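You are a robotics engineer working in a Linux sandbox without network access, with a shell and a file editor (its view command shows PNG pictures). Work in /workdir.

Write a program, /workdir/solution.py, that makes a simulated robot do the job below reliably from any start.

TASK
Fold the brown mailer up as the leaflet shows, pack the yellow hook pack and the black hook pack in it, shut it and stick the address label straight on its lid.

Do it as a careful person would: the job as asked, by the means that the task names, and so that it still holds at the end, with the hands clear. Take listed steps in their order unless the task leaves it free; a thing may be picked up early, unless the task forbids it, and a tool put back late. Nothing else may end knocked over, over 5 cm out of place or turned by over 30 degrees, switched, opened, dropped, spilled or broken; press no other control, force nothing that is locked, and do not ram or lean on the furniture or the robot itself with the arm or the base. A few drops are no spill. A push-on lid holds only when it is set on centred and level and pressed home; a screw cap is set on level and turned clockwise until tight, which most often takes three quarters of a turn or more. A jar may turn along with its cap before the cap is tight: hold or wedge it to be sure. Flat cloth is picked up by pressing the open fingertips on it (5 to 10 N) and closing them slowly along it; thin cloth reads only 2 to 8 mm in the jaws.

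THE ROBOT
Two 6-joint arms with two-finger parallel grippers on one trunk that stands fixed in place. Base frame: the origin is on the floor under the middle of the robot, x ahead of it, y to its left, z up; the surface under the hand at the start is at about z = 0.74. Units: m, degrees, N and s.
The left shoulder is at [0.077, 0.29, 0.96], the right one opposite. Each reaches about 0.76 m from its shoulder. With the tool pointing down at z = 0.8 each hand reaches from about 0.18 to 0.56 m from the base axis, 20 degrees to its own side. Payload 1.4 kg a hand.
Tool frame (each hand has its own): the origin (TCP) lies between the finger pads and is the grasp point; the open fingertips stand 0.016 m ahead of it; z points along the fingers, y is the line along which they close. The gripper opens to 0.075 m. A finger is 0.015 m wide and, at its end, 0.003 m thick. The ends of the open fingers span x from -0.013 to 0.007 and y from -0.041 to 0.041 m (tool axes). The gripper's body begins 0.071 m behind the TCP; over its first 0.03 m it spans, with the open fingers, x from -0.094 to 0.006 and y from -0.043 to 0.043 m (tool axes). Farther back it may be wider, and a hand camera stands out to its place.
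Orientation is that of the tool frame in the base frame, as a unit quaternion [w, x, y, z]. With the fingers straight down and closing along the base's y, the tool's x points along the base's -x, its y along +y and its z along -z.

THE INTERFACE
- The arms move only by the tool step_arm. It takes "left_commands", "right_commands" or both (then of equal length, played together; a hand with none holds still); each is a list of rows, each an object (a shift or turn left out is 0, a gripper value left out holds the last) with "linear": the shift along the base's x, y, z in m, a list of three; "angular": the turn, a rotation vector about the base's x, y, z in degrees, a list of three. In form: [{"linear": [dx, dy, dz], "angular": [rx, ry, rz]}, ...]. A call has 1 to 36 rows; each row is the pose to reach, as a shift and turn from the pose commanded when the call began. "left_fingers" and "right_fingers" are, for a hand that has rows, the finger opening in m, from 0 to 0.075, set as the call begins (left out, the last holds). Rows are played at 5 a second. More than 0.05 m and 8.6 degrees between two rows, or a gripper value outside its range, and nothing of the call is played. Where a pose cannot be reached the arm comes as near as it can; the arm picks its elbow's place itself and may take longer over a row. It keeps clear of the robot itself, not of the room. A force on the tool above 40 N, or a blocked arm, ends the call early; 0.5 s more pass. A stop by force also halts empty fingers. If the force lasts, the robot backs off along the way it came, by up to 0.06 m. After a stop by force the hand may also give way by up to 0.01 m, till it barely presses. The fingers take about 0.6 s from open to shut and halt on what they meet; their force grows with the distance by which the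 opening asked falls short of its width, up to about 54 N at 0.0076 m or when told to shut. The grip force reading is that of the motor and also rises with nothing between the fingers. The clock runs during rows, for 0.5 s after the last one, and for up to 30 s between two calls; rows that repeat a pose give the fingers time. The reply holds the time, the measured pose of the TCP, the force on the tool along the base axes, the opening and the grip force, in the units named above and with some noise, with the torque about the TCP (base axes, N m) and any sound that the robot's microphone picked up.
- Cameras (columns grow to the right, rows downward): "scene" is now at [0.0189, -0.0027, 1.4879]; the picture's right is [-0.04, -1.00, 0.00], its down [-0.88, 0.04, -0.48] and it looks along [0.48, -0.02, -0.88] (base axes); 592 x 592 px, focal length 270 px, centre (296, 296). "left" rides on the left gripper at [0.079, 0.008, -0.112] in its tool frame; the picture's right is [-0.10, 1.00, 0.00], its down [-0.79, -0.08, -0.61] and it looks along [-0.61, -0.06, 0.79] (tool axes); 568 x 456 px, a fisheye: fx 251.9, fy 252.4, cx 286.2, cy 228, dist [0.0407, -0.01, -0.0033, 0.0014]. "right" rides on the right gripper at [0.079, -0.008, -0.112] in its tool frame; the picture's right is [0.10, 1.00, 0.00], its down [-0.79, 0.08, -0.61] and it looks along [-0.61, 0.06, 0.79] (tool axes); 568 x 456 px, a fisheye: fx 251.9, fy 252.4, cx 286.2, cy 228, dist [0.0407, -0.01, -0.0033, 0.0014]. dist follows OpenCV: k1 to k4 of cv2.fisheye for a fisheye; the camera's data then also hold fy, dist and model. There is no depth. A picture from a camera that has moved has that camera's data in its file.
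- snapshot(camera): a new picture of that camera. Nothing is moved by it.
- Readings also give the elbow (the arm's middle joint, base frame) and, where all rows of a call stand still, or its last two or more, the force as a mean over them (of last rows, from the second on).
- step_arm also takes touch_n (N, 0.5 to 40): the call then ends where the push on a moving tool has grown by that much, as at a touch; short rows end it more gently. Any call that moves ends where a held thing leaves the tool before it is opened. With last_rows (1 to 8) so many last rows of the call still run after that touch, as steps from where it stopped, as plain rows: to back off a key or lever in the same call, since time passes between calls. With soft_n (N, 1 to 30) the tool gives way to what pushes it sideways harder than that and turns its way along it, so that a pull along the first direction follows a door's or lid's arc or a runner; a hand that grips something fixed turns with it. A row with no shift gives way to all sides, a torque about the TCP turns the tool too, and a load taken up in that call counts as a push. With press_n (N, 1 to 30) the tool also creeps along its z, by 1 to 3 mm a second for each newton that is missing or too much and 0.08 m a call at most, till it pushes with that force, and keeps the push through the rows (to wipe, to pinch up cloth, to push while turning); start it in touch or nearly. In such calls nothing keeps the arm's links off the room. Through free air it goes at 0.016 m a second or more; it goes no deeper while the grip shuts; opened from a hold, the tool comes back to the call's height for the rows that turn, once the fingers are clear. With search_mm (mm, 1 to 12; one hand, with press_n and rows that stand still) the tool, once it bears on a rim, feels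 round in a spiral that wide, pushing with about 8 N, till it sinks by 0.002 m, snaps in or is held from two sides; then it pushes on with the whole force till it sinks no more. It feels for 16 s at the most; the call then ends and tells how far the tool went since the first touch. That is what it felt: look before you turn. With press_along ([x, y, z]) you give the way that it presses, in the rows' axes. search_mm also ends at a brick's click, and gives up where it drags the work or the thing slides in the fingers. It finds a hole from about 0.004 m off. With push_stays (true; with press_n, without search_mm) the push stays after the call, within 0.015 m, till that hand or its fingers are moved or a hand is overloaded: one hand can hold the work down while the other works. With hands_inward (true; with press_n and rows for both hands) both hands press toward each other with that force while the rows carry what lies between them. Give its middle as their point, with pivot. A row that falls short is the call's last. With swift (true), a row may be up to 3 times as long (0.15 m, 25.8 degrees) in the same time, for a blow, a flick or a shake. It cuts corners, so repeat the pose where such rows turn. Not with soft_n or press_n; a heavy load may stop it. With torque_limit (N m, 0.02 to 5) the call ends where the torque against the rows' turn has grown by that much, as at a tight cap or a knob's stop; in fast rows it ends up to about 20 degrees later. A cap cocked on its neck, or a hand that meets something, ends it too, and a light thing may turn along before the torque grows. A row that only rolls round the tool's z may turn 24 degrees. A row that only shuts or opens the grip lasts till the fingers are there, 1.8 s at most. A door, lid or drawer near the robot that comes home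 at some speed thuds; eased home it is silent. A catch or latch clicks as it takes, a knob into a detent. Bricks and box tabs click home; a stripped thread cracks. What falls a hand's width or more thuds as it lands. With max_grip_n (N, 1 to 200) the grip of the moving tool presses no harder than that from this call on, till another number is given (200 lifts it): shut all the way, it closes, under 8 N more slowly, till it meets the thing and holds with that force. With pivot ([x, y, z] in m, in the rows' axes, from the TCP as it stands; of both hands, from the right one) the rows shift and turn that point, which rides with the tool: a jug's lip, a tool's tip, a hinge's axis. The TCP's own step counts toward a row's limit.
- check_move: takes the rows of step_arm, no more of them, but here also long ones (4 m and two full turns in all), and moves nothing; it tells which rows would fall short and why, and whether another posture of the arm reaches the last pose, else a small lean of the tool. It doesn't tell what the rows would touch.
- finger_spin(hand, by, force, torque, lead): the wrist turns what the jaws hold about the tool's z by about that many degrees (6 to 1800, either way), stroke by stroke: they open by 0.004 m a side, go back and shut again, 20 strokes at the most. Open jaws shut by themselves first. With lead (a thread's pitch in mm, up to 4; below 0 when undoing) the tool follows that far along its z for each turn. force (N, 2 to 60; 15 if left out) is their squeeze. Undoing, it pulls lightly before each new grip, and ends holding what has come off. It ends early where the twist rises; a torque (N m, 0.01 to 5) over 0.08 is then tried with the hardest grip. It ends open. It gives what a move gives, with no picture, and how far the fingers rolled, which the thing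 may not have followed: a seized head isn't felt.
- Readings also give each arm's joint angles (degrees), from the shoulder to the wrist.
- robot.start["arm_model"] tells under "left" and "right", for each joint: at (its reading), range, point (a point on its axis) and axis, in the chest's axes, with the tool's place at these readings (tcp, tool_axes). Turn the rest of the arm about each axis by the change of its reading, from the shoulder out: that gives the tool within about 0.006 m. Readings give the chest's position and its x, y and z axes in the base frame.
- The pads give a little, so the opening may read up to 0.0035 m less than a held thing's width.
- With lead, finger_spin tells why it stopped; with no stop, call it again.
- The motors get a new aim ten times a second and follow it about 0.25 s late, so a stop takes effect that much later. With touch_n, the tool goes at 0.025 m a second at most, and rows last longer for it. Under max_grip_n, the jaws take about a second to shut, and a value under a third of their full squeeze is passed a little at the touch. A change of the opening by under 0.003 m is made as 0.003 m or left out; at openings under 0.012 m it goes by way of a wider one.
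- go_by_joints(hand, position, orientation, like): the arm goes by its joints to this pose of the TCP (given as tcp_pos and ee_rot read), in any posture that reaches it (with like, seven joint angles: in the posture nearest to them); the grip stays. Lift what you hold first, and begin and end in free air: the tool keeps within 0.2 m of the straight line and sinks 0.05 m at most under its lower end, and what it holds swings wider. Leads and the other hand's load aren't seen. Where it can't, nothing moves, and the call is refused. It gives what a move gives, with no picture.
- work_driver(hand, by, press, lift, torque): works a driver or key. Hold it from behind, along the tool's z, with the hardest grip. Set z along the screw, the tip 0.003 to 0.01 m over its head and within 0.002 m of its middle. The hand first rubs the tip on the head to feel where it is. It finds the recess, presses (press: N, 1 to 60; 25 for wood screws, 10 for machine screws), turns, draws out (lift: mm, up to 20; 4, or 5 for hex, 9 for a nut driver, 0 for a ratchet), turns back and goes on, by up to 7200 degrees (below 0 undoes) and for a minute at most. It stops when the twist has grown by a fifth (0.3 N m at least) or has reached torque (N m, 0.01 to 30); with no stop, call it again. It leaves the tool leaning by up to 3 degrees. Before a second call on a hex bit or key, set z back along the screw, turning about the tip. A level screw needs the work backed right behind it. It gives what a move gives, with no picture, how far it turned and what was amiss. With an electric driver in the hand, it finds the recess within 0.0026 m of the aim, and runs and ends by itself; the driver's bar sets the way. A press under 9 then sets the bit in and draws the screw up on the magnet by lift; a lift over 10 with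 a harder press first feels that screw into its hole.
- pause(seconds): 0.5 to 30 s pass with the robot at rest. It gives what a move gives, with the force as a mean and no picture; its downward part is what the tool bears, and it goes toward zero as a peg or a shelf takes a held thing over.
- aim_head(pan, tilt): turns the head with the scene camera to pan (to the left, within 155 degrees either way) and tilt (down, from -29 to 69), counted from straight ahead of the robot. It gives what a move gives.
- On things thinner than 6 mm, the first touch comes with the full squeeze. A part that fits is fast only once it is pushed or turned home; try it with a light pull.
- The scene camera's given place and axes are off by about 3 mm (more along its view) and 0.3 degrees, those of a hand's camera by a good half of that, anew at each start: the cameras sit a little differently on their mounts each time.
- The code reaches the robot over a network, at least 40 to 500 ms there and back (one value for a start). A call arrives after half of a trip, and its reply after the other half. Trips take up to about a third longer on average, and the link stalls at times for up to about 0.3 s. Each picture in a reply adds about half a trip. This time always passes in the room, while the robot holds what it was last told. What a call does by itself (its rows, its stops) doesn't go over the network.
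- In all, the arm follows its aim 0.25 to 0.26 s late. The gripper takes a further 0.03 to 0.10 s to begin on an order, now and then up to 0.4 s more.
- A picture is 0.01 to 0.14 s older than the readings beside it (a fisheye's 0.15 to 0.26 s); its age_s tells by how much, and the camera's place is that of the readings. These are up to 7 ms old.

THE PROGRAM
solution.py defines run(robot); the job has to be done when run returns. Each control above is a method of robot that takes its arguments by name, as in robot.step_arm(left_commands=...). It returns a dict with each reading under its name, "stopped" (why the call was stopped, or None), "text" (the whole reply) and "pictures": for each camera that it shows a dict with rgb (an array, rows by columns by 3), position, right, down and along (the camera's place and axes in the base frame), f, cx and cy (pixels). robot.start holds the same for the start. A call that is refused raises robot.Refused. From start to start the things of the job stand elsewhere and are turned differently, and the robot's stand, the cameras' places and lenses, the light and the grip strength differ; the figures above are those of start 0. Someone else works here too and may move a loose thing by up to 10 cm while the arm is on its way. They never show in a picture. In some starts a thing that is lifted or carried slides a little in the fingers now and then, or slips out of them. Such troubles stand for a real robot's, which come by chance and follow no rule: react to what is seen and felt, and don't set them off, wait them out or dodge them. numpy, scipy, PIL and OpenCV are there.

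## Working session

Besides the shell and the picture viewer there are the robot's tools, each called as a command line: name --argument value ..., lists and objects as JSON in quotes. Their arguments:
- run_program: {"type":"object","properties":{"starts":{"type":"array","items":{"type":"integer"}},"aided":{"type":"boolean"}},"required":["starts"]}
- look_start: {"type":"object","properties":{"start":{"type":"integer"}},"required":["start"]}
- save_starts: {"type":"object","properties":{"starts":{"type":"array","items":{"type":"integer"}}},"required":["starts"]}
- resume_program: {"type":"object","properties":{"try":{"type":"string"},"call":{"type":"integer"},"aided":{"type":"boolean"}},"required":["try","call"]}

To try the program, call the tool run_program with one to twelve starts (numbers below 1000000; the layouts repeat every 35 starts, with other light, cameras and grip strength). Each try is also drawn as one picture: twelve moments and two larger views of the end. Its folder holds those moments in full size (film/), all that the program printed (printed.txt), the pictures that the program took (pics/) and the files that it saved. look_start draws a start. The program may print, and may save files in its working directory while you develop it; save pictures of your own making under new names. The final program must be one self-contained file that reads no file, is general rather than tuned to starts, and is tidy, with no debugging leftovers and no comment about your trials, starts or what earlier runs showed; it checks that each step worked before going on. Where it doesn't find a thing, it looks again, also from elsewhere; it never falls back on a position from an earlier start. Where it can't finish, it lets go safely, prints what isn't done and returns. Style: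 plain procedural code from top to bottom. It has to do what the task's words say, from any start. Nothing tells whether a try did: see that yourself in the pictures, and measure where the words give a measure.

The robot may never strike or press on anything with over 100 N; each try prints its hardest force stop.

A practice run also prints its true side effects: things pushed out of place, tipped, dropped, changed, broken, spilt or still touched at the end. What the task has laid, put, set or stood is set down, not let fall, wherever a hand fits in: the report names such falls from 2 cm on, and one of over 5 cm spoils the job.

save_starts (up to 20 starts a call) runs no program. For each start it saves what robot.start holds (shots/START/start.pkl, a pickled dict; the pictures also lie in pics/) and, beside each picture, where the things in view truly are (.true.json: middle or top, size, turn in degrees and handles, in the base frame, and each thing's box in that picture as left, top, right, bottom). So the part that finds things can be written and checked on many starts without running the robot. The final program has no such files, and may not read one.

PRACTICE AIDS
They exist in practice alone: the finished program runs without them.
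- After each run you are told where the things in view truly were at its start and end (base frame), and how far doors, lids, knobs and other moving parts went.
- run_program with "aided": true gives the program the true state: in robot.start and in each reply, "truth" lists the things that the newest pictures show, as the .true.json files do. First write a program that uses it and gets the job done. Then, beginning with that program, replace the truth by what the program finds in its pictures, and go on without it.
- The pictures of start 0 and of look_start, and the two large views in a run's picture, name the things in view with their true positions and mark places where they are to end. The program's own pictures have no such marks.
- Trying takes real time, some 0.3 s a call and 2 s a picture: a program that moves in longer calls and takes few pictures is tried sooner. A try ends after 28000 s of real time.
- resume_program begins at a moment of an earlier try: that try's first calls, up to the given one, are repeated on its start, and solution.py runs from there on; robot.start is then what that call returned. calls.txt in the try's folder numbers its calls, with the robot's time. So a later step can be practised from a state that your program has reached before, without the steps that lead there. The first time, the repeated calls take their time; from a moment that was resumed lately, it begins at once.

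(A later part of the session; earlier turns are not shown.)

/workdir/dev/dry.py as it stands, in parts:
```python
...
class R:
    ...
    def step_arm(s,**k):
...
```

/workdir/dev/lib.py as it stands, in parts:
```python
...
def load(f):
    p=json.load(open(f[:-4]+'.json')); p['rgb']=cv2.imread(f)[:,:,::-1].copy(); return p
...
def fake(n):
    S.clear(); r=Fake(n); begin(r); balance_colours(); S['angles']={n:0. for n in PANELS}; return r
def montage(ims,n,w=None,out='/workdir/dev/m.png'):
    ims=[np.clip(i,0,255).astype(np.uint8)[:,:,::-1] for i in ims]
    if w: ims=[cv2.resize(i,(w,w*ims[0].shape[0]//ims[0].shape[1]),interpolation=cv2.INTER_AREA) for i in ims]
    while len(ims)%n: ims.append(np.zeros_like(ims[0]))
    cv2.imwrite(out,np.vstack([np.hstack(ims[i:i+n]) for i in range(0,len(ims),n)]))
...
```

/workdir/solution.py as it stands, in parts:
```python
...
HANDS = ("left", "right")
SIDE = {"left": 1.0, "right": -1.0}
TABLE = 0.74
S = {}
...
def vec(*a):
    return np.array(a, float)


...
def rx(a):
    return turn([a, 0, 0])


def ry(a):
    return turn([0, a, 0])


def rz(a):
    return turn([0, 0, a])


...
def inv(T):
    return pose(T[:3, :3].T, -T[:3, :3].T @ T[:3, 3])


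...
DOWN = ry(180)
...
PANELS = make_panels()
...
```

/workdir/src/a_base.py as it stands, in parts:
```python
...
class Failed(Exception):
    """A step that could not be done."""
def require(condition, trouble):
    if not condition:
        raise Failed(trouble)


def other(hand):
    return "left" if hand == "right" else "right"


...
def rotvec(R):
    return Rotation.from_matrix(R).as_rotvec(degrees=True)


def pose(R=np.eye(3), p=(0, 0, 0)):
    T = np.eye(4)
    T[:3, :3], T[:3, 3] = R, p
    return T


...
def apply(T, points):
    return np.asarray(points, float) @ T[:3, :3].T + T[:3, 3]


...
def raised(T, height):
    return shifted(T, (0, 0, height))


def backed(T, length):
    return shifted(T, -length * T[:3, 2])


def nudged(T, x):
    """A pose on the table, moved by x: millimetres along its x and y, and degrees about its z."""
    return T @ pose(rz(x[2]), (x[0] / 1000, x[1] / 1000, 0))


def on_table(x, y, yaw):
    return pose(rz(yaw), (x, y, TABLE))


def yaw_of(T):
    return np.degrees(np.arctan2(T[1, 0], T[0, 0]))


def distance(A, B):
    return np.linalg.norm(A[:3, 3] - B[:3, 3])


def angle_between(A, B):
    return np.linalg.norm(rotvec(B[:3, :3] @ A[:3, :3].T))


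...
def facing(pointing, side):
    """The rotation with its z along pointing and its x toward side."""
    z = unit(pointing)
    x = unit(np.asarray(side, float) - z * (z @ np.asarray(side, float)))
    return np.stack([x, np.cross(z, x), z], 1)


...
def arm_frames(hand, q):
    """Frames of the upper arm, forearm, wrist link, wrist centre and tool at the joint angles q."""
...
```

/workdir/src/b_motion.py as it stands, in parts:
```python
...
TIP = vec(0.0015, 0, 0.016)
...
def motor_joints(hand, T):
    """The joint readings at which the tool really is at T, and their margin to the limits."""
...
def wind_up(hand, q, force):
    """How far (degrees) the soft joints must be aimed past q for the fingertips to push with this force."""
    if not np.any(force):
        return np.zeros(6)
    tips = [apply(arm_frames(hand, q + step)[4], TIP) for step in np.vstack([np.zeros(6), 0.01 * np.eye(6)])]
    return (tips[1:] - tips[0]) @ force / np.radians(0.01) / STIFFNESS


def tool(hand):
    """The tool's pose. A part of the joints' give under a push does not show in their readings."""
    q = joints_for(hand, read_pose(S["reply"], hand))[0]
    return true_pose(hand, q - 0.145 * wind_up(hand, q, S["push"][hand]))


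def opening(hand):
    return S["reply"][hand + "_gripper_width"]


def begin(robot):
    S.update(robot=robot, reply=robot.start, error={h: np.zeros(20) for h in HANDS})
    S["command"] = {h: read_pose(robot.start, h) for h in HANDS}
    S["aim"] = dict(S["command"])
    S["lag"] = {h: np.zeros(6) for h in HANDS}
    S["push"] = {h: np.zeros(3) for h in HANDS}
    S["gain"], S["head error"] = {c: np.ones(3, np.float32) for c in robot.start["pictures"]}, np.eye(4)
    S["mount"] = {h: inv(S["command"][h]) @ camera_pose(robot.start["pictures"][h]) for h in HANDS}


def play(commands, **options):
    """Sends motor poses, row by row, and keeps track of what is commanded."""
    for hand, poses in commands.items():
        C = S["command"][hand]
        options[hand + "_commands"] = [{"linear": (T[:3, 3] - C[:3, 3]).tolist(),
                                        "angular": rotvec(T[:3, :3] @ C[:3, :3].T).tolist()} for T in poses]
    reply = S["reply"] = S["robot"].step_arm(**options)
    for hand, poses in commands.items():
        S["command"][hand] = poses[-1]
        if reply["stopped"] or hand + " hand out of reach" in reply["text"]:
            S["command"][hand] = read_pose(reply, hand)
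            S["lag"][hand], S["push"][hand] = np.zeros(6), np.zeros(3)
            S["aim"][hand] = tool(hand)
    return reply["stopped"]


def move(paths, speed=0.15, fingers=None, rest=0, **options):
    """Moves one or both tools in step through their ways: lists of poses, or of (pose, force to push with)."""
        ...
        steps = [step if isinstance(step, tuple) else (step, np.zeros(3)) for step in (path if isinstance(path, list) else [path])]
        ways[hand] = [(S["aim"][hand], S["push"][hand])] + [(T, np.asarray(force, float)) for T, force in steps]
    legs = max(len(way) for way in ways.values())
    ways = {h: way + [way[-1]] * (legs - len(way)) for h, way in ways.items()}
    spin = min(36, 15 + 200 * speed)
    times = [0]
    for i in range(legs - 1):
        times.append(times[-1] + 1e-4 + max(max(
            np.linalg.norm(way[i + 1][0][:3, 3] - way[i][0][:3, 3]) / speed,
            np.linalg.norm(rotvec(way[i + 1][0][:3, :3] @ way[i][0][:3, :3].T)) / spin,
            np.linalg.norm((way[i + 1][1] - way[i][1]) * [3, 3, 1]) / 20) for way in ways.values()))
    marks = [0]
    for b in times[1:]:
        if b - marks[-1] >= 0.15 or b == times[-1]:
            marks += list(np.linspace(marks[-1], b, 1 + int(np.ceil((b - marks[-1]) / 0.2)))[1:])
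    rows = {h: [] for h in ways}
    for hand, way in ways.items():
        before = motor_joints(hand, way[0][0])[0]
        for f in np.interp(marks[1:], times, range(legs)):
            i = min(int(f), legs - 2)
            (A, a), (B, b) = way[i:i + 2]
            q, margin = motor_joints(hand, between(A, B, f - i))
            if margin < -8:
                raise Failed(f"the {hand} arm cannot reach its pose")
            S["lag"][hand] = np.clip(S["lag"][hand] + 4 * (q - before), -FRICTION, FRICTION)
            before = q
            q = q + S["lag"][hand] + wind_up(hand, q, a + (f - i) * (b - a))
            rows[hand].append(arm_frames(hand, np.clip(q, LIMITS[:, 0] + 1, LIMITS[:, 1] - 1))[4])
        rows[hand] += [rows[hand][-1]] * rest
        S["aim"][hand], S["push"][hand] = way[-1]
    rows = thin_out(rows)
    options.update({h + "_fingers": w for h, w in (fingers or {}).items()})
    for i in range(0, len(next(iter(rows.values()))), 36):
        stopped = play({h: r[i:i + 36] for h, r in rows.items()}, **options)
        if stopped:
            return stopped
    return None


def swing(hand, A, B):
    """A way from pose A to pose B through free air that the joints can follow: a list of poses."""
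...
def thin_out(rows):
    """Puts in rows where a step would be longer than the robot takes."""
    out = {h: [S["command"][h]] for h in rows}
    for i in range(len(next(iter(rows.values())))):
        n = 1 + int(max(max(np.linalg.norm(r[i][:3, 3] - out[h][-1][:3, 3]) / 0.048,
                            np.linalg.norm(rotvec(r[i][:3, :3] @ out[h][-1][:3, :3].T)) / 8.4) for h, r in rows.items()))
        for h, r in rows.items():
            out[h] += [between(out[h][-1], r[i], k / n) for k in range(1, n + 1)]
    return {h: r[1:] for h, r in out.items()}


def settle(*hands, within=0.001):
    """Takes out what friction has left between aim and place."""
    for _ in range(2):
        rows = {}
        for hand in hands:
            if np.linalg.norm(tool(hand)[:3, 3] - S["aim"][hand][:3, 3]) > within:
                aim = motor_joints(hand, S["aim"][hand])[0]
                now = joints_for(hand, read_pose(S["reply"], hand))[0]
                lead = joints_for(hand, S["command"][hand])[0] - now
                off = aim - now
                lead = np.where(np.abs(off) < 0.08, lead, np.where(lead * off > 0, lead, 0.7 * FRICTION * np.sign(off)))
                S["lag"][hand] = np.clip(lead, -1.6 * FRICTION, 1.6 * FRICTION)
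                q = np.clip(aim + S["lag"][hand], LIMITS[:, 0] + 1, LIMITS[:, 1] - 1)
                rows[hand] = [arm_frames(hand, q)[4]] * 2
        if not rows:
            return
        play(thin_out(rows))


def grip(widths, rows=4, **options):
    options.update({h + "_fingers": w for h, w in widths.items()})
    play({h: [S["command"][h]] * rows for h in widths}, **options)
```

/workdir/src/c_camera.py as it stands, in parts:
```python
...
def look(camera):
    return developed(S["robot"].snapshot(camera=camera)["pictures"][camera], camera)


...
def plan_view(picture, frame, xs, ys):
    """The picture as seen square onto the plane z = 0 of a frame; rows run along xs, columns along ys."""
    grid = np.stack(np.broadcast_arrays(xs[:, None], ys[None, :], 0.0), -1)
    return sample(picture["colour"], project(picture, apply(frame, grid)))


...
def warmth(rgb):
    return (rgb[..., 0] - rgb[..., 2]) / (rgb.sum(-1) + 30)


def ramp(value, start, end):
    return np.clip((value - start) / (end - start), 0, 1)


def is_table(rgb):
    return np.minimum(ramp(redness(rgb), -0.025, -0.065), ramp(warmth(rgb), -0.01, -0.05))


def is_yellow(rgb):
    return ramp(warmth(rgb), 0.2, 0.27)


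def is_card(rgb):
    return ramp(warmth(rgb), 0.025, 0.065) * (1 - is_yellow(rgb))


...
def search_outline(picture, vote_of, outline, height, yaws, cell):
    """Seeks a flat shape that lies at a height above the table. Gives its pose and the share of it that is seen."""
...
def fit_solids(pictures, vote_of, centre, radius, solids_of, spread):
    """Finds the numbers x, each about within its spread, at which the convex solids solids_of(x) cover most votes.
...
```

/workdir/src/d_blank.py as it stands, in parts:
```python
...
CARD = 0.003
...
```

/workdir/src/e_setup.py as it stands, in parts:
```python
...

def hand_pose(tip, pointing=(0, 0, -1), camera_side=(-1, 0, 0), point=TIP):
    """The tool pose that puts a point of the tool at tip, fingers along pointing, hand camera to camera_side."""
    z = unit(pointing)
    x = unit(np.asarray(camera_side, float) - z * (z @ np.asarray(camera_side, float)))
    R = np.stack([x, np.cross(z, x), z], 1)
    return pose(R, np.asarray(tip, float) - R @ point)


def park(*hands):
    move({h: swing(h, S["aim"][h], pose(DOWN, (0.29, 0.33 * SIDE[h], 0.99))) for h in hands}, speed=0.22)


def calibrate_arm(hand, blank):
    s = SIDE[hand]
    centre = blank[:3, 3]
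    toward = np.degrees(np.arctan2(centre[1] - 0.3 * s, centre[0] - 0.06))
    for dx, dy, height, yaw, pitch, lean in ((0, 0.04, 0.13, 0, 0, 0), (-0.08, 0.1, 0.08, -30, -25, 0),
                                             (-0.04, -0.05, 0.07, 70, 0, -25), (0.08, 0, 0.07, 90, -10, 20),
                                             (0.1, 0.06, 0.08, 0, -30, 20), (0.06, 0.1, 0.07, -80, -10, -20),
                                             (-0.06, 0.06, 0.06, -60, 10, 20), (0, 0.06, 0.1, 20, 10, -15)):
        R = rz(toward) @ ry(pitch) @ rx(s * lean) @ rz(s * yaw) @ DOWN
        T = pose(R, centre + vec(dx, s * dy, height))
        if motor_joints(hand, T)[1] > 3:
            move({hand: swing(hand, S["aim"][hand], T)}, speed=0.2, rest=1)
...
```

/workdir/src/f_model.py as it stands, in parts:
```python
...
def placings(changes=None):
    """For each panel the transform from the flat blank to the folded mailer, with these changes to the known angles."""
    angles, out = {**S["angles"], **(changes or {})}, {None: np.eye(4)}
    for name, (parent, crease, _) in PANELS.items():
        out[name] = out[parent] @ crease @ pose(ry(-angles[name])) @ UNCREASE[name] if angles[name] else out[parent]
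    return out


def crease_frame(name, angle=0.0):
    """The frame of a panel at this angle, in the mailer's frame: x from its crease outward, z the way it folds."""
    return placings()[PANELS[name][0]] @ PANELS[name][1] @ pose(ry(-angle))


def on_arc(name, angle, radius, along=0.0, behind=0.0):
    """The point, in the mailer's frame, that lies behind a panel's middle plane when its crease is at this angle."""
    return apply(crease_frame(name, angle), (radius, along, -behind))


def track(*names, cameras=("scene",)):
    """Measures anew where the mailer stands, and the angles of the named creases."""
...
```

View /workdir/dev/m.png

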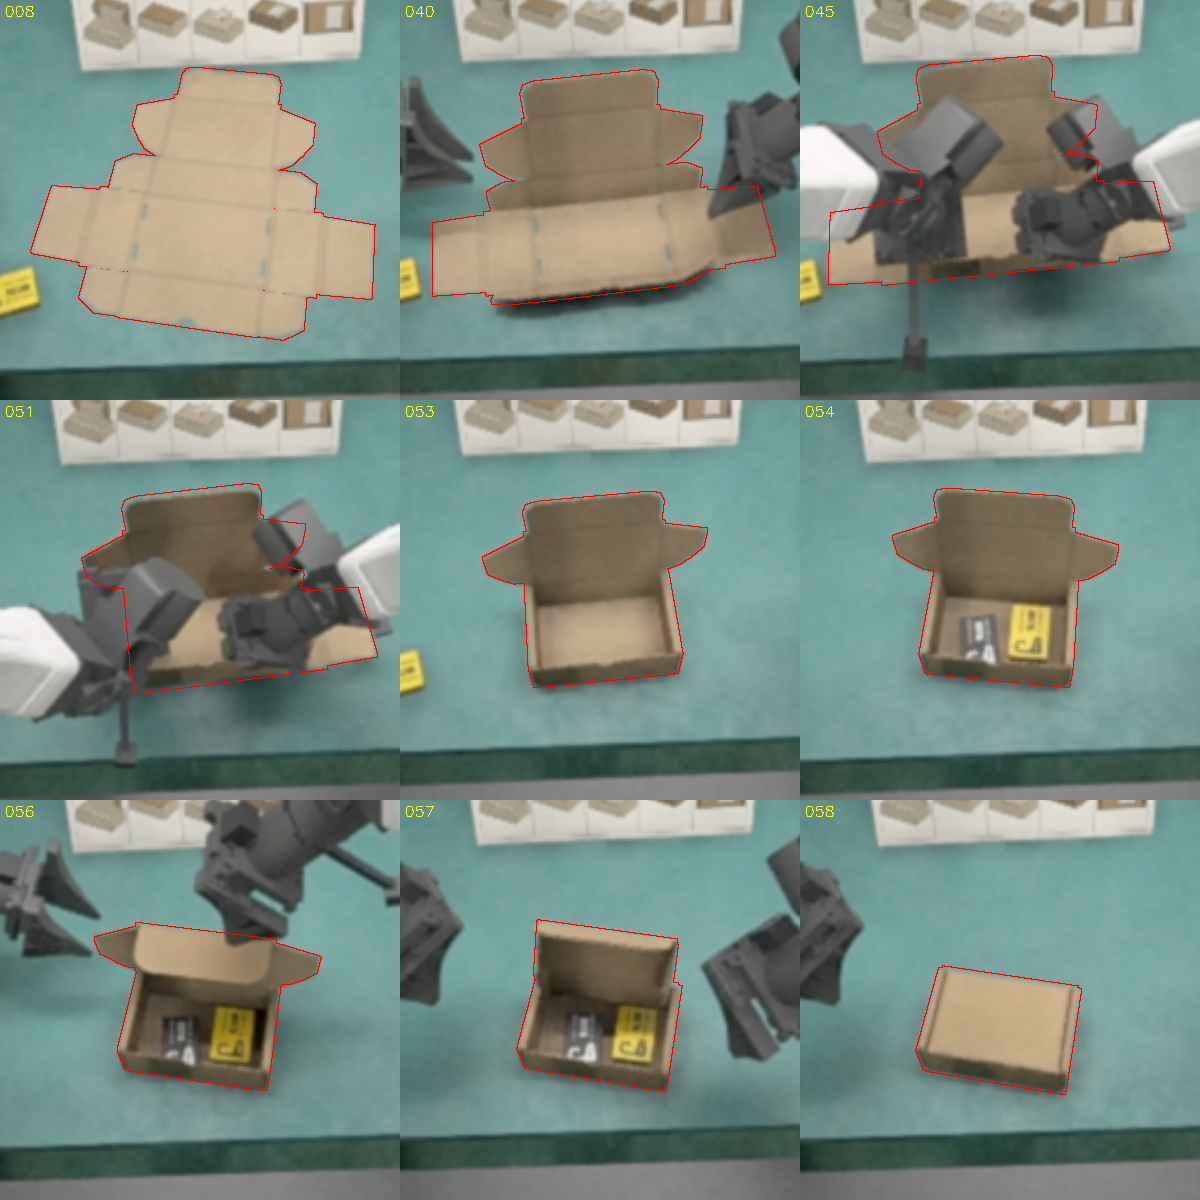

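```bash
cd /workdir; python3 - <<'E'
s=open('src/b_motion.py').read()
s=s.replace('''    reply = S["reply"] = S["robot"].step_arm(**options)
''','''    reply = S["reply"] = S["robot"].step_arm(**options)
    S["clicks"] += reply["text"].count("click")
''')
s=s.replace('''    return reply["stopped"]
''','''    require(not reply["stopped"], f"a move was cut short: {reply['stopped']}")
''')
s=s.replace('''            if margin < -8:
                raise Failed(f"the {hand} arm cannot reach its pose")
''','''            require(margin > -8, f"the {hand} arm cannot reach its pose")
''')
s=s.replace('''        stopped = play({h: r[i:i + 36] for h, r in rows.items()}, **options)
        if stopped:
            return stopped
    return None
''','''        play({h: r[i:i + 36] for h, r in rows.items()}, **options)
''')
s=s.replace('''        S["aim"][hand], S["push"][hand] = way[-1]
    rows = thin_out(rows)
''','''    for hand, way in ways.items():
        S["aim"][hand], S["push"][hand] = way[-1]
    rows = thin_out(rows)
''')
s=s.replace('reply=robot.start, error','reply=robot.start, clicks=0, error')
s=s.replace('''            np.linalg.norm(way[i + 1][0][:3, 3] - way[i][0][:3, 3]) / speed,
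            np.linalg.norm(rotvec(way[i + 1][0][:3, :3] @ way[i][0][:3, :3].T)) / spin,
''','''            distance(way[i][0], way[i + 1][0]) / speed, angle_between(way[i][0], way[i + 1][0]) / spin,
''')
s=s.replace('''        n = 1 + int(max(max(np.linalg.norm(r[i][:3, 3] - out[h][-1][:3, 3]) / 0.048,
                            np.linalg.norm(rotvec(r[i][:3, :3] @ out[h][-1][:3, :3].T)) / 8.4) for h, r in rows.items()))
''','''        n = 1 + int(max(max(distance(r[i], out[h][-1]) / 0.048, angle_between(r[i], out[h][-1]) / 8.4) for h, r in rows.items()))
''')
s=s.replace('''if np.linalg.norm(tool(hand)[:3, 3] - S["aim"][hand][:3, 3]) > within''','if distance(tool(hand), S["aim"][hand]) > within')
s+='''

def hand_pose(tip, pointing=(0, 0, -1), camera_side=(-1, 0, 0), point=TIP):
    """The tool pose that puts a point of the tool at tip, fingers along pointing, hand camera to camera_side."""
    R = facing(pointing, camera_side)
    return pose(R, np.asarray(tip, float) - R @ point)


def go(hand, T, width=None):
    """Takes a hand through free air to a pose."""
    move({hand: swing(hand, S["aim"][hand], T)}, speed=0.22, fingers=None if width is None else {hand: width})


def hop(hand, T, over=0.085, width=None):
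    """Takes a hand to a pose by way of a height above the table, with its fingertips."""
    high = lambda A: raised(A, max(0, TABLE + over - apply(A, TIP)[2]))
    start = high(S["aim"][hand])
    move({hand: [start] + swing(hand, start, high(T)) + [T]}, speed=0.22, fingers=None if width is None else {hand: width})


def park(*hands):
    move({h: swing(h, S["aim"][h], pose(DOWN, (0.29, 0.32 * SIDE[h], 0.99))) for h in hands}, speed=0.22)
'''
open('src/b_motion.py','w').write(s)
E
cat > src/h_fold.py <<'E'


# ---------------------------------------------------------------- working on the mailer

def slanted(hand, tip, lean, pitch=0, roll=0, finger=0.0):
    """The pose of a hand that leans out to its own side and points forward by pitch, with its fingertips at tip in the
    mailer's frame. Its camera faces the front at roll 0 and its own side at roll 90. With open jaws, finger leads from
    their middle to the fingertip meant: above 0 the outer one at roll 0, the rear one at roll 90."""
    s = SIDE[hand]
    R = ry(-pitch) @ rx(-s * lean) @ rz(-s * roll)
    return S["box"] @ hand_pose(tip, R @ (0, 0, -1), R @ (-1, 0, 0), TIP + vec(0, s * finger, 0))


def along_box(v):
    return S["box"][:3, :3] @ np.asarray(v, float)


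def outward(name, angle):
    return along_box(crease_frame(name, angle)[:3, 0])


def tangent(name, angle):
    return along_box(crease_frame(name, angle)[:3, 2])


def hold(hand, u, v, lean, pitch=0, roll=0):
    """Presses the mailer onto the table with the shut fingers, as hard as the soft wrist allows."""
    T, force = slanted(hand, (u, v, CARD), lean, pitch, roll), 23
    q = motor_joints(hand, T)[0]
    force *= min(1, 22 / angle_between(arm_frames(hand, q)[4], arm_frames(hand, q + wind_up(hand, q, vec(0, 0, -force)))[4]))
    hop(hand, raised(T, 0.025), width=0)
    move({hand: [T, (T, (0, 0, -force))]}, speed=0.08)
    S["hold"] = hand, T, force


def let_go(height):
    hand, T, _ = S.pop("hold")
    move({hand: [T, raised(T, height)]}, speed=0.12)


def release(width=0.03, back=0.06):
    """Opens the holding hand and draws it back along its fingers."""
    hand, T, _ = S.pop("hold")
    move({hand: T})
    grip({hand: width}, 2)
    move({hand: backed(T, back)})


def work(hand, steps, **options):
    """Moves a hand through poses and forces, while the holding hand pushes the other way."""
    steps = [step if isinstance(step, tuple) else (step, np.zeros(3)) for step in steps]
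    paths = {hand: steps}
    if "hold" in S:
        holder, T, force = S["hold"]
        paths[holder] = [(T, vec(-0.5 * push[0], -0.5 * push[1], -force)) for _, push in steps]
    move(paths, **options)


def insist(hand, limit, rest):
    """Pushes harder, up to a limit, till the fingertips are where they are aimed."""
    for _ in range(2):
        q = motor_joints(hand, S["aim"][hand])[0]
        tip = lambda force: apply(arm_frames(hand, q + wind_up(hand, q, force))[4], TIP)
        give = np.stack([tip(0.1 * axis) - tip(np.zeros(3)) for axis in np.eye(3)], 1) / 0.1
        push = S["push"][hand] + np.linalg.solve(give, apply(S["aim"][hand], TIP) - apply(tool(hand), TIP))
        work(hand, [(S["aim"][hand], push * min(1, limit / np.linalg.norm(push)))], rest=rest)


def spring(name, angle):
    """The moment (N m) with which a crease resists at this angle."""
    length = np.ptp(apply(UNCREASE[name], PANELS[name][2])[:, 1])
    return 0.014 * length * np.clip(angle - S["angles"][name], 0, 8 + 0.39 * max(angle, 0))


def bend(hand, name, radius, along, way, rest=0):
    """Pushes a panel round its crease with the shut fingertips. way: rows of angle, lean, pitch and roll."""
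    way = np.array(way, float)
    legs = [np.linspace(a, b, 1 + max(1, int(abs(b[0] - a[0]) / 12)))[1:] for a, b in zip(way, way[1:])]
    work(hand, [(slanted(hand, on_arc(name, angle, radius, along, 0.0045), *attitude), spring(name, angle) / radius * tangent(name, angle))
                for angle, *attitude in np.vstack([way[:1]] + legs)], speed=0.07, rest=rest)


def step_aside(*hands):
    """Takes the hands out to their sides, from where they do not hide the mailer."""
    for hand in hands:
        if apply(S["aim"][hand], TIP)[2] < TABLE + 0.085:
            move({hand: raised(S["aim"][hand], TABLE + 0.09 - apply(S["aim"][hand], TIP)[2])})
    move({h: swing(h, S["aim"][h], slanted(h, (0, SIDE[h] * 0.21, 0.13), 15, 15, 45)) for h in hands}, speed=0.22)


# ---------------------------------------------------------------- the front and the back wall

def flick(hand, name):
    """Pushes a fingertip against a flat ear's edge and drags the edge up, so that it stays a little up.
    Gives how much higher than thought the fingertip felt the table."""
    edge = lambda a, r=0.053: slanted(hand, on_arc(name, a, r, SIDE[hand] * 0.08, 0.0015), 8, finger=0.03)
    beside = edge(0, 0.06)
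    hop(hand, raised(beside, 0.03), width=0.06)
    move({hand: [raised(beside, 0.008), beside, (beside, (0, 0, -3))]}, speed=0.06, rest=1)
    level = tool(hand)[2, 3] - beside[2, 3]
    start, down, inward = raised(beside, level), vec(0, 0, -1.5), -5 * outward(name, 0)
    work(hand, [raised(start, 0.002), start, (start, down), (raised(edge(0), level), down + inward)], speed=0.02, rest=2)
    work(hand, [(raised(edge(0), level), inward)], rest=2)
    work(hand, [(raised(edge(a), level), 1.2 * tangent(name, a) - 5 * outward(name, a)) for a in (8, 16, 24, 32)], speed=0.03, rest=8)
    work(hand, [raised(edge(32), level), raised(edge(32, 0.065), level)], speed=0.08)
    return level


def lift_front_wall(hand):
    """Gets under a front ear, pinches it and lifts the front wall off the table by it."""
    s, name = SIDE[hand], hand + " front ear"
    hold(other(hand), -0.035, s * -0.02, 40)
    level = flick(hand, name)
    under = lambda a, r, u, lean, width: raised(slanted(hand, on_arc(name, a, r, s * u, 0.0015), lean, finger=width / 2), level)
    work(hand, [raised(under(0, 0.066, 0.085, 25, 0.03), 0.015)], fingers={hand: 0.03})
    work(hand, [raised(under(0, r, 0.085, 30, 0.03), 0.0015) for r in (0.064, 0.045)], speed=0.04)
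    work(hand, [under(20, 0.04, 0.088, 38, 0.03), under(35, 0.032, 0.094, 42, 0.03), under(48, 0.026, 0.097, 42, 0.018)], speed=0.05)
    pinched = under(48, 0.026, 0.097, 42, 0.003)
    work(hand, [pinched], fingers={hand: 0}, rest=3)
    require(opening(hand) > 0.001, "the front ear was not caught")
    turned = lambda a: S["box"] @ crease_frame("front", a) @ inv(S["box"] @ crease_frame("front")) @ pinched
    work(hand, [(turned(a), vec(0, 0, 2.5)) for a in (5, 15, 30, 40)], speed=0.05, rest=8)
    work(hand, [turned(20)])
    work(hand, [turned(20)], fingers={hand: 0.02}, rest=2)
    work(hand, [backed(turned(20), 0.06)])
    let_go(0.06)
    S["angles"].update({"front": 19, name: 25})
    step_aside(*HANDS)
    track("front")
    require(S["angles"]["front"] > 10, "the front wall did not stay off the table")


def raise_front_wall(hand):
    """Pushes the lifted front wall up by its edge, and on past upright."""
    along, start = -SIDE[hand] * 0.03, S["angles"]["front"]
    hold(other(hand), 0.035, SIDE[hand] * -0.035, 40)
    at_edge = lambda a, out=0.0: backed(slanted(hand, on_arc("front", a, 0.061, along, 0.0015) - (0.005 + out, 0, 0), 25, 20, 90), -0.011)
    hop(hand, raised(at_edge(start, 0.012), 0.04), width=0)
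    angles = np.linspace(start + 2, 70, 4) if start < 65 else []
    work(hand, [at_edge(start, 0.012), at_edge(start, 0.002)]
         + [(at_edge(a), along_box(4 * ry(-min(30, 90 - a))[:, 0])) for a in angles], speed=0.06)
    bend(hand, "front", 0.049, along, [(85, 25, 20, 90), (112, 30, 12, 90)], rest=10)
    away = slanted(hand, on_arc("front", 50, 0.055, along, 0.006), 30, 20, 90)
    work(hand, [slanted(hand, on_arc("front", 80, 0.05, along, 0.005), 30, 20, 90), away, raised(away, 0.05)])
    let_go(0.09)
    S["angles"]["front"] = 59
    step_aside(*HANDS)
    track("front")
    require(S["angles"]["front"] > 42, "the front wall did not stay up")


def pinch(hand, T, width, over, back=0.055):
    """Comes along the fingers to pose T and shuts the jaws on the card there."""
    hop(hand, backed(T, back), over, width)
    move({hand: T}, speed=0.1)
    grip({hand: 0})
    require(opening(hand) > 0.001, f"the {hand} hand did not catch the card")


def lift_lid(place):
    """Lifts the blank by its front wall, takes a wing of the hanging lid, sets the blank down and pulls the lid up."""
    hand, holder, wing = "left", "right", "left wing"
    angle = S["angles"]["front"]
    on_wall = slanted(holder, on_arc("front", angle, 0.032, 0.03), 30, 90 - angle, 90)
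    pinch(holder, on_wall, 0.04, 0.1)
    grasp, flat = inv(S["box"]) @ on_wall, hand_pose((0.172, 0.09, 0.0015), (-0.08, -1, 0))
    on_wing = lambda back, lid, fold: placings({"back": back, "lid": lid - back, wing: fold})[wing] @ flat
    aloft = place @ pose(rz(10) @ rx(15), (-0.015, 0, 0.05))
    catch = raised(aloft @ on_wing(0, 0, 10), -0.02)
    hop(hand, backed(catch, 0.07), 0.1, 0.07)
    move({holder: [raised(on_wall, 0.025), aloft @ crease_frame("front", -11) @ UNCREASE["front"] @ grasp]}, speed=0.08, rest=2)
    move({hand: catch}, speed=0.1)
    grip({hand: 0})
    caught = opening(hand) > 0.001
    S["box"] = place
    move({holder: [raised(place @ grasp, 0.02), place @ grasp],
          hand: [raised(place @ on_wing(20, 20, 26), 0.01), place @ on_wing(24, 24, 26)]}, speed=0.08)
    require(caught, "the lid's wing was not caught")
    S["hold"] = holder, place @ grasp, 0
    release(back=0.045)
    S["angles"].update({"back": 20, "lid": 4, wing: 26})
    track()
    hold(holder, -0.02, 0, 15, 20, 90)
    bent = lambda a: np.sign(a) * min(abs(a), 8 + 0.37 * abs(a))
    work(hand, [(S["box"] @ on_wing(back, lid, fold), (0.057 * bent(back) - 0.049 * bent(lid - back)) * tangent("back", back))
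                for back, lid, fold in ((24, 24, 26), (42, 39, 26), (60, 54, 20), (80, 70, 15), (97, 85, 12))], speed=0.07, rest=3)
    work(hand, [S["box"] @ on_wing(75, 70, 12), S["box"] @ on_wing(55, 52, 12)], speed=0.07)
    work(hand, [S["aim"][hand]], fingers={hand: 0.03}, rest=2)
    work(hand, [backed(S["aim"][hand], 0.06)])
    let_go(0.09)
    S["angles"].update({"back": 52, "lid": 1, wing: 12})
    step_aside(holder)
    track("back")
    require(S["angles"]["back"] > 38, "the lid did not stay up")


def fork(hand, angle, tilt, slope, lag, width):
    """The pose in which open jaws straddle the lid's root from the side, the rear finger at the back wall's angle."""
    s = SIDE[hand]
    R = rz(s * tilt) @ rx(-s * slope) @ ry(lag)
    R = facing(R @ (0, -s, 0), R @ (-1, 0, 0))
    fingertip = vec(0.007, -np.sign(R[2, 1]) * width / 2, 0.016)
    return S["box"] @ crease_frame("back", angle) @ pose(R, vec(0.078, s * 0.066, -0.0015) - R @ fingertip)


def raise_back_wall():
    """Bends the back wall far over, by the lid, so that it comes to rest about upright."""
    hand, start = "left", S["angles"]["back"] - 10
    hold("right", -0.03, -0.125, 40)
    step = lambda a, *way: (fork(hand, a, *way), 0.051 * np.clip(a - start - 10, 0, 8 + 0.37 * a) * tangent("back", a))
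    entry = fork(hand, start, -12, -5, np.interp(start, (35, 55), (22, 12)), 0.05)
    go(hand, backed(entry, 0.07), 0.05)
    work(hand, [entry], speed=0.1)
    work(hand, [step(max(70, start + 5), -15, 0, 20, 0.05), step(90, -15, 0, 25, 0.05), step(105, -17, 8, 27, 0.05),
                step(120, -20, 15, 30, 0.05)], speed=0.07)
    work(hand, [step(135, -28, 18, 25, 0.035), step(148, -35, 20, 20, 0.035)], speed=0.07, fingers={hand: 0.035}, rest=2)
    insist(hand, 8, rest=8)
    work(hand, [fork(hand, *way, 0.035) for way in ((135, -28, 18, 25), (120, -20, 15, 25), (95, -15, 0, 15), (76, -15, 0, 5))], speed=0.07)
    work(hand, [backed(S["aim"][hand], 0.08)])
    let_go(0.09)
    S["angles"]["back"] = 83
    step_aside(*HANDS)
    track("front", "back")
    require(S["angles"]["back"] > 70, "the back wall did not stay up")
E
cat > src/i_walls.py <<'E'


# ---------------------------------------------------------------- the ears and the side walls

def hold_front_wall(hand):
    """Pinches the front wall, stands it upright and holds the mailer down by it."""
    at_angle = lambda a: slanted(hand, on_arc("front", a, 0.032, -0.042 * SIDE[hand]), 35, 90 - a, 90)
    angle = min(S["angles"]["front"], 88)
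    pinch(hand, at_angle(angle), 0.04, 0.1, back=0.05)
    move({hand: [(at_angle((angle + 88) / 2), (0, 0, -3)), (at_angle(88), (0, 0, -5)), (at_angle(88), (0, 0, -8))]}, speed=0.08)
    S["hold"], S["angles"]["front"] = (hand, at_angle(88), 8), 88


def fold_back_ear(hand):
    s, name = SIDE[hand], hand + " back ear"
    along, radius = -s * 0.073, 0.042
    hop(hand, slanted(hand, on_arc(name, -10, 0.07, along, 0.012), 55, 10), width=0)
    work(hand, [slanted(hand, on_arc(name, -10, radius, along, 0.012), 55, 10)])
    bend(hand, name, radius, along, [(0, 55, 12, 0), (30, 55, 30, -15), (60, 38, 42, -20), (90, 35, 44, -20),
                                     (115, 33, 42, 20), (135, 30, 28, 75), (158, 35, 24, 90)], rest=4)
    work(hand, [S["aim"][hand], slanted(hand, on_arc(name, 120, 0.055, along - s * 0.02, 0.005), 35, 30, 90),
                slanted(hand, (-0.01, s * 0.09, 0.085), 40, 20, 90)])
    S["angles"][name] = 85


def fold_front_ear(hand):
    s, name = SIDE[hand], hand + " front ear"
    along, radius, start = s * 0.1, 0.04, min(S["angles"][name], 60) - 18
    hop(hand, slanted(hand, on_arc(name, start, radius, along, 0.0045), 50, 15, 90), width=0)
    bend(hand, name, radius, along, [(start, 50, 15, 90), (75, 50, 15, 90), (100, 50, 0, 90), (125, 45, -10, 90), (152, 40, -10, 90)], rest=4)
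    work(hand, [slanted(hand, on_arc(name, 110, 0.045, along, 0.005), 45, 0, 90), slanted(hand, (-0.01, s * 0.1, 0.09), 45, 10, 90)])
    S["angles"][name] = 85


def right_back_wall(hand):
    """Brings the back wall upright again; its crease is slack toward the back."""
    entry, leaving = fork(hand, 58, -15, 0, 10, 0.05), fork(hand, 72, -15, 0, 10, 0.05)
    go(hand, backed(entry, 0.075), 0.05)
    work(hand, [entry])
    work(hand, [fork(hand, 95, -15, 0, 25, 0.05)], rest=3)
    work(hand, [leaving, backed(leaving, 0.08)])


def roll_side(hand):
    """Lifts a side flap, rolls it over the ears and pinches it together, so that its tabs come to their slots."""
    s = SIDE[hand]
    holder, held, force = S["hold"]

    def step(outer, top, inner, radius, u, push, lean, pitch, width=0.0):
        panel = placings({hand + " outer": outer, hand + " top": top, hand + " inner": inner})[hand + " inner"]
        point = apply(panel, (u, s * (0.1561 + radius), -0.0025))
        return slanted(hand, point, lean, pitch, finger=-width / 2), push * along_box(panel[:3, 2])

    under = lambda v: slanted(hand, (-0.03, s * v, 0.007), 35, 35)
    hop(hand, raised(under(0.235), 0.02), width=0)
    edge = S["box"] @ pose(p=(0, -s * 0.088, 0))
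    move({holder: [(held, (0, 0, -2)), edge @ pose(rx(s * 11)) @ inv(edge) @ held]}, speed=0.08, rest=1)
    move({hand: [raised(under(0.215), 0.008), under(0.19)]}, speed=0.1)
    move({holder: [held, (held, (0, 0, -force))]}, speed=0.08)
    work(hand, [step(15, 2, 2, 0.038, -0.028, 0.2, 42, 35), step(35, 8, 6, 0.038, -0.025, 0.4, 55, 30),
                step(50, 11, 9, 0.04, -0.02, 0.5, 62, 25)], speed=0.08)
    work(hand, [step(*angles, 0.04, -0.015, push, lean, 25, 0.06) for angles, push, lean in (
        ((60, 14, 11), 0.6, 62), ((75, 18, 14), 0.6, 62), ((90, 22, 18), 0.8, 60), ((90, 35, 30), 1, 45), ((90, 48, 42), 1.2, 34))],
        speed=0.07, fingers={hand: 0.06})
    work(hand, [step(90, 65, 60, 0.035, 0, 1.5, 21, 35, 0.046)], speed=0.05, fingers={hand: 0.046})
    work(hand, [step(90, 76, 76, 0.038, 0.015, 0.5, 6, 46, 0.028)], speed=0.05, fingers={hand: 0.028})
    astride = lambda v=0.085: slanted(hand, (0.026, s * v, 0.024), 0, 52)
    work(hand, [astride(0.078)], speed=0.05)
    work(hand, [astride()], speed=0.05, fingers={hand: 0}, rest=8, max_grip_n=30)
    thickness = opening(hand)
    work(hand, [astride()], fingers={hand: 0.035}, rest=2, max_grip_n=200)
    work(hand, [backed(astride(), 0.03), raised(backed(astride(), 0.03), 0.06)])
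    S["angles"].update({hand + " outer": 90, hand + " top": 85, hand + " inner": 95, "back": 88})
    require(0.007 < thickness < 0.016, f"the {hand} side wall did not roll over")


def press_side(hand):
    """Presses on top of a rolled side wall till its tabs click home."""
    T = slanted(hand, (0, SIDE[hand] * 0.082, 0.0655), 8, 0, 90)
    hop(hand, raised(T, 0.02), 0.11, 0.05)
    move({hand: T}, speed=0.06)
    for force in (12, 17):
        move({hand: [(T, (0, 0, -force))]}, rest=2)
        if S["clicks"]:
            break
    move({hand: [T, raised(T, 0.05)]})
    require(S["clicks"], f"the tabs of the {hand} side wall did not click home")


def fold_side(hand):
    holder, S["clicks"] = other(hand), 0
    hold_front_wall(holder)
    track("back")
    fold_back_ear(hand)
    fold_front_ear(hand)
    if S["angles"][holder + " outer"] < 80:
        right_back_wall(hand)
    roll_side(hand)
    release()
    step_aside(*HANDS)
    track()
    press_side(hand)
    step_aside(hand)
    track()
E
cat > src/k_lid.py <<'E'


# ---------------------------------------------------------------- the lid

def on_flap(hand, angle, lid):
    """The pose of jaws that hold the tuck flap from above, at these angles of flap and lid."""
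    point = apply(placings({"lid": lid, "flap": angle})["flap"], (0.2475, 0.02 * SIDE[hand], CARD / 2))
    return slanted(hand, point, 35, angle + lid + S["angles"]["back"] - 90, 90)


def fold_wing(hand):
    """Pushes a wing of the standing lid round with the front finger and shuts the jaws on wing and lid, while the
    other hand holds the lid by its flap. So sharp a fold springs back to about square."""
    holder, name, along, width = other(hand), hand + " wing", -SIDE[hand] * 0.18, 0.054
    held = on_flap(holder, 0, S["angles"]["lid"])
    pinch(holder, held, 0.06, 0.24, back=0.06)
    S["hold"] = holder, held, 2.5
    track()
    front = lambda a: slanted(hand, on_arc(name, a, 0.036, along, np.interp(a, (60, 100), (0.0045, 0.0015))), 60, 0, 90, -width / 2)
    hop(hand, backed(front(-25), 0.04), 0.13, width)
    work(hand, [front(-25)] + [(front(a), spring(name, a) / 0.036 * tangent(name, a)) for a in range(0, 136, 15)], speed=0.07)
    shut = slanted(hand, on_arc(name, 180, 0.032, along, 0.0015), 60, 0, 90)
    work(hand, [shut], fingers={hand: 0}, rest=10)
    thickness = opening(hand)
    work(hand, [shut], fingers={hand: width}, rest=2)
    work(hand, [front(a) for a in (135, 115, 95, 80)] + [backed(front(80), 0.05)], speed=0.1)
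    S["angles"][name] = 96
    step_aside(hand)
    require(0.004 < thickness < 0.012, f"the {hand} wing was not folded")


def fold_flap():
    """Bends the tuck flap forward with the hand that holds it, leaning the lid back to get further."""
    hand, _, force = S["hold"]
    lid = S["angles"]["lid"]
    way = [(on_flap(hand, flap, lid - 0.2 * flap), (0, 0, -force)) for flap in (0, 20, 40, 60, 75, 90)]
    move({hand: way}, speed=0.08, rest=6)
    move({hand: [way[-2], way[-3], (on_flap(hand, 52, lid - 4), (0, 0, -force))]}, speed=0.08)
    S["hold"] = hand, S["aim"][hand], 0
    release(0.04)
    S["angles"].update(flap=50, lid=lid - 4)


def shut_lid():
    """Pushes the flap in with the front finger and leads the lid down till the flap is behind the front wall;
    then presses the lid home with the rear finger."""
    hand = "right"
    s = SIDE[hand]

    def on_tuck(lid, flap, pitch, lean=25):
        point = apply(placings({"lid": lid, "flap": flap})["flap"], (0.2635, 0.01 * s, -0.001))
        return slanted(hand, point, lean, pitch, 90, -0.021)

    on_lid = lambda lid, pitch: slanted(hand, on_arc("lid", lid, 0.076, 0.01 * s, 0.0025), 25, pitch, 90, 0.021)
    hop(hand, on_tuck(0, 15, 0, 35), 0.25, 0.042)
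    move({hand: [on_tuck(*way) for way in ((0, 40, 0, 35), (0, 60, 0, 35), (0, 80, 0, 30), (0, 95, -5), (0, 110, -10), (15, 112, -5),
                                           (30, 112, 5), (45, 112, 20), (55, 112, 30), (62, 112, 37), (68, 110, 42))]}, speed=0.05)
    move({hand: [on_lid(72, 30), on_lid(78, 12), on_lid(84, 0), on_lid(89, -8)]}, speed=0.05)
    move({hand: [(on_lid(90, -8), (0, 0, -6))]}, rest=3)
    gap = tool(hand)[2, 3] - on_lid(90, -8)[2, 3]
    move({hand: [on_lid(90, -8), raised(on_lid(90, -8), 0.08)]}, speed=0.08)
    S["angles"].update(lid=90, flap=90)
    step_aside(hand)
    track("lid")
    require(gap < 0.012 and S["angles"]["lid"] > 70, "the lid did not shut")
E
python3 - <<'E'
exec(open('/workdir/dev/lib.py').read())
import runpy
O={}; exec(''.join(open(f).read() for f in sorted(glob.glob('/workdir/src_old/[a-y]_*.py'))),O)
O['S']['box']=S['box']=on_table(.4,0,5)
for h in HANDS:
    for a in [(8,0,0),(60,0,90),(25,-10,90),(62,25,0)]:
        print(abs(O['slanted'](h,(0,0.1,0.02),*a,finger=0.02)-slanted(h,(0,0.1,0.02),*a,finger=0.02)).max().round(6),end=' ')
E
```

```text
0.0 0.0 0.0 0.0 0.0 0.0 0.0 0.0 
```

```bash
cd /workdir; cat > src/g_things.py <<'E'


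# ---------------------------------------------------------------- the table, the packs and the label
# A pack's frame: origin on the table under its middle, x along it.
# The label's frame: origin in its middle, x along it toward the end that lies on the feeder.

def rectangle(length, width):
    return vec((1, 1), (1, -1), (-1, -1), (-1, 1)) * (length / 2, width / 2)


PACK = np.array([(x, y, z) for x, y in rectangle(0.072, 0.048) for z in (0, 0.018)])
LABEL = np.c_[rectangle(0.085, 0.06), np.zeros(4)]
FEEDER_TOP = 0.075


def is_dark(rgb):
    table = rgb[is_table(rgb) > 0.9]
    level = np.median(table.sum(-1)) if len(table) > 100 else 280
    return (1 - is_table(rgb)) * ramp(rgb.sum(-1) / level, 0.8, 0.6), level


def white_vote(rgb):
    """1 on white paper, also between the bars of its print, and -1 elsewhere."""
    white = (1 - is_table(rgb)) * ramp(np.abs(warmth(rgb)), 0.09, 0.05) * ramp(rgb.sum(-1) / is_dark(rgb)[1], 1.05, 1.55)
    return 2 * cv2.morphologyEx(white.astype(np.float32), cv2.MORPH_CLOSE, np.ones((5, 5))) - 1


def yellow_vote(rgb):
    return 2 * cv2.morphologyEx(is_yellow(rgb).astype(np.float32), cv2.MORPH_CLOSE, np.ones((7, 7))) - 1


def black_vote(rgb):
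    return 2 * (1 - is_table(rgb)) * ramp(warmth(rgb), 0.07, 0.04) - 1


def printed_vote(rgb):
    """As black_vote, but only near white print, of which the robot's dark parts have none."""
    dark, level = is_dark(rgb)
    near = lambda mask: cv2.dilate(mask.astype(np.float32), np.ones((19, 19)))
    vote = black_vote(rgb)
    return np.minimum(vote, 1.3 * near(np.maximum(vote, 0) * ramp(rgb.sum(-1) / level, 0.9, 1.2)) * near(dark) - 0.3)


def fit_pack(colour, picture, rough):
    vote_of = yellow_vote if colour == "yellow" else black_vote
    x, agreement = fit_solids([picture], vote_of, rough[:3, 3], 0.09, lambda x: [apply(nudged(rough, x), PACK)], vec(6, 6, 10))
    return nudged(rough, x), agreement


def find_pack(colour, picture):
    """The pose of a pack that lies free on the table, or None."""
    rough, seen = search_outline(picture, yellow_vote if colour == "yellow" else printed_vote,
                                 rectangle(0.076, 0.052), 0.01, range(0, 180, 10), 0.003)
    pack, agreement = fit_pack(colour, picture, rough)
    return pack if seen > 0.55 and agreement > 0.6 else None


def fit_label(picture, rough, free_height=0.01):
    """The label's pose near a rough one, and how well it agrees with the picture."""
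    placed = lambda x: raised(nudged(rough, x), x[3] / 1000)
    x, agreement = fit_solids([picture], white_vote, rough[:3, 3], 0.09, lambda x: [apply(placed(x), LABEL)], vec(5, 5, 4, free_height))
    return placed(x), agreement


def find_label(picture):
    """The pose of the label on its feeder, or None."""
    rough, seen = search_outline(picture, white_vote, LABEL[:, :2], FEEDER_TOP, range(0, 180, 6), 0.003)
    label, agreement = fit_label(picture, raised(rough, FEEDER_TOP))
    dark = is_dark(plan_view(picture, label, np.linspace(-0.12, 0.12, 81), np.linspace(-0.1, 0.1, 67)))[0]
    if dark[:20, 18:49].mean() > dark[-20:, 18:49].mean():
        label = label @ pose(rz(180))
    return label if seen > 0.55 and agreement > 0.6 else None
E
cat > dev/t_things.py <<'E'
exec(open('/workdir/dev/lib.py').read())
ims=[]
for n in range(35):
    r=fake(n); p=look('scene'); t=time.time()
    tr=[]
    for c in ('scene','left','right'): tr+=json.load(open(f'shots/{n}/pics/000_{c}.true.json'))['things']
    vis=json.load(open(f'shots/{n}/pics/000_scene.true.json'))['things']
    out=f"{n} vis {sum(t['name']=='hook pack' for t in vis)}{sum(t['name']=='address label' for t in vis)}"
    for col in ('yellow','black'):
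        T=find_pack(col,p)
        if T is None: out+=f' {col[0]}:-'; continue
        k=min((t for t in tr if t['name']=='hook pack'),key=lambda t:np.hypot(*(t['centre'][:2]-T[:2,3])))
        out+=' %s:%.0f,%.0f,%.0f'%(col[0],*(T[:2,3]-k['centre'][:2])*1000,(yaw_of(T)-k['yaw']+90)%180-90)
    T=find_label(p); k=[t for t in tr if t['name']=='address label'][0]
    out+=' L:-' if T is None else ' L:%.0f,%.0f,%.0f'%(*(T[:2,3]-k['centre'][:2])*1000,(yaw_of(T)-k['yaw']-90+180)%360-180)
    print(out,'%.1fs'%(time.time()-t),end=' | ' if n%2==0 else '\n')
E
python3 dev/t_things.py
```

```text
0 vis 21 y:- b:- L:- 0.5s | 1 vis 21 y:- b:- L:- 0.5s
2 vis 21 y:- b:- L:- 0.5s | 3 vis 21 y:- b:- L:- 0.4s
4 vis 21 y:- b:- L:- 0.4s | 5 vis 21 y:- b:- L:- 0.4s
6 vis 21 y:- b:- L:- 0.4s | 7 vis 21 y:- b:- L:- 0.4s
8 vis 21 y:- b:- L:-5,4,1 0.4s | 9 vis 21 y:- b:- L:- 0.4s
10 vis 21 y:- b:- L:- 0.5s | 11 vis 21 y:- b:- L:- 0.4s
12 vis 21 y:- b:- L:- 0.5s | 13 vis 21 y:- b:- L:3,4,1 0.5s
14 vis 21 y:- b:- L:-4,-2,-0 0.5s | 15 vis 21 y:- b:- L:- 0.4s
16 vis 21 y:- b:- L:- 0.5s | 17 vis 21 y:- b:- L:- 0.5s
18 vis 21 y:- b:- L:- 0.5s | 19 vis 21 y:- b:- L:- 0.4s
20 vis 21 y:- b:- L:- 0.5s | 21 vis 21 y:- b:- L:- 0.4s
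22 vis 21 y:- b:- L:7,-6,-3 0.5s | 23 vis 21 y:- b:- L:- 0.4s
24 vis 21 y:- b:- L:- 0.5s | 25 vis 21 y:- b:- L:3,1,-1 0.4s
26 vis 21 y:- b:- L:- 0.5s | 27 vis 21 y:- b:- L:- 0.4s
28 vis 21 y:- b:- L:- 0.5s | 29 vis 21 y:- b:- L:- 0.4s
30 vis 21 y:- b:- L:- 0.5s | 31 vis 21 y:- b:- L:-1,4,-1 0.4s
32 vis 21 y:- b:- L:1,4,179 0.5s | 33 vis 21 y:- b:- L:0,1,180 0.5s
34 vis 21 y:- b:- L:- 0.5s | 
```

```bash
cd /workdir; cat > dev/t_things2.py <<'E'
exec(open('/workdir/dev/lib.py').read())
ims=[]
for n in (0,3,18,33):
    r=fake(n); p=look('scene')
    xs,ys=np.arange(0.75,0.2,-0.003),np.arange(0.62,-0.45,-0.003)
    a=plan_view(p,on_table(0,0,0)@pose(p=(0,0,0.01)),xs,ys)
    ims+=[a*1.3,np.stack([yellow_vote(a),printed_vote(a),white_vote(a)],-1)*127+127,np.stack([is_card(a),is_table(a),is_dark(a)[0]],-1)*255]
    for v,o,h in ((yellow_vote,rectangle(0.076,0.052),0.01),(printed_vote,rectangle(0.076,0.052),0.01),(white_vote,LABEL[:,:2],FEEDER_TOP)):
        T,seen=search_outline(p,v,o,h,range(0,180,10),0.003); print(n,T[:2,3]*1000,'%.2f'%seen,'%.2f'%(fit_label(p,raised(T,h)) if h>0.05 else fit_pack('yellow' if v is yellow_vote else 'black',p,T))[1],end=' | ')
    print()
montage(ims,3)
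E
python3 dev/t_things2.py
```

```text
0 [319. 265.] 0.83 0.44 | 0 [475. 334.] 0.62 0.21 | 0 [ 106. -371.] 0.63 0.18 | 
3 [673. 358.] 0.55 0.14 | 3 [190.  49.] 0.54 -0.05 | 3 [ 100. -356.] 0.57 0.07 | 
18 [418. 277.] 0.86 0.44 | 18 [508. 412.] 0.59 0.12 | 18 [  85. -383.] 0.62 0.22 | 
33 [340. 412.] 0.81 0.32 | 33 [154. 397.] 0.50 -0.02 | 33 [ 334. -344.] 0.84 0.74 | 
```

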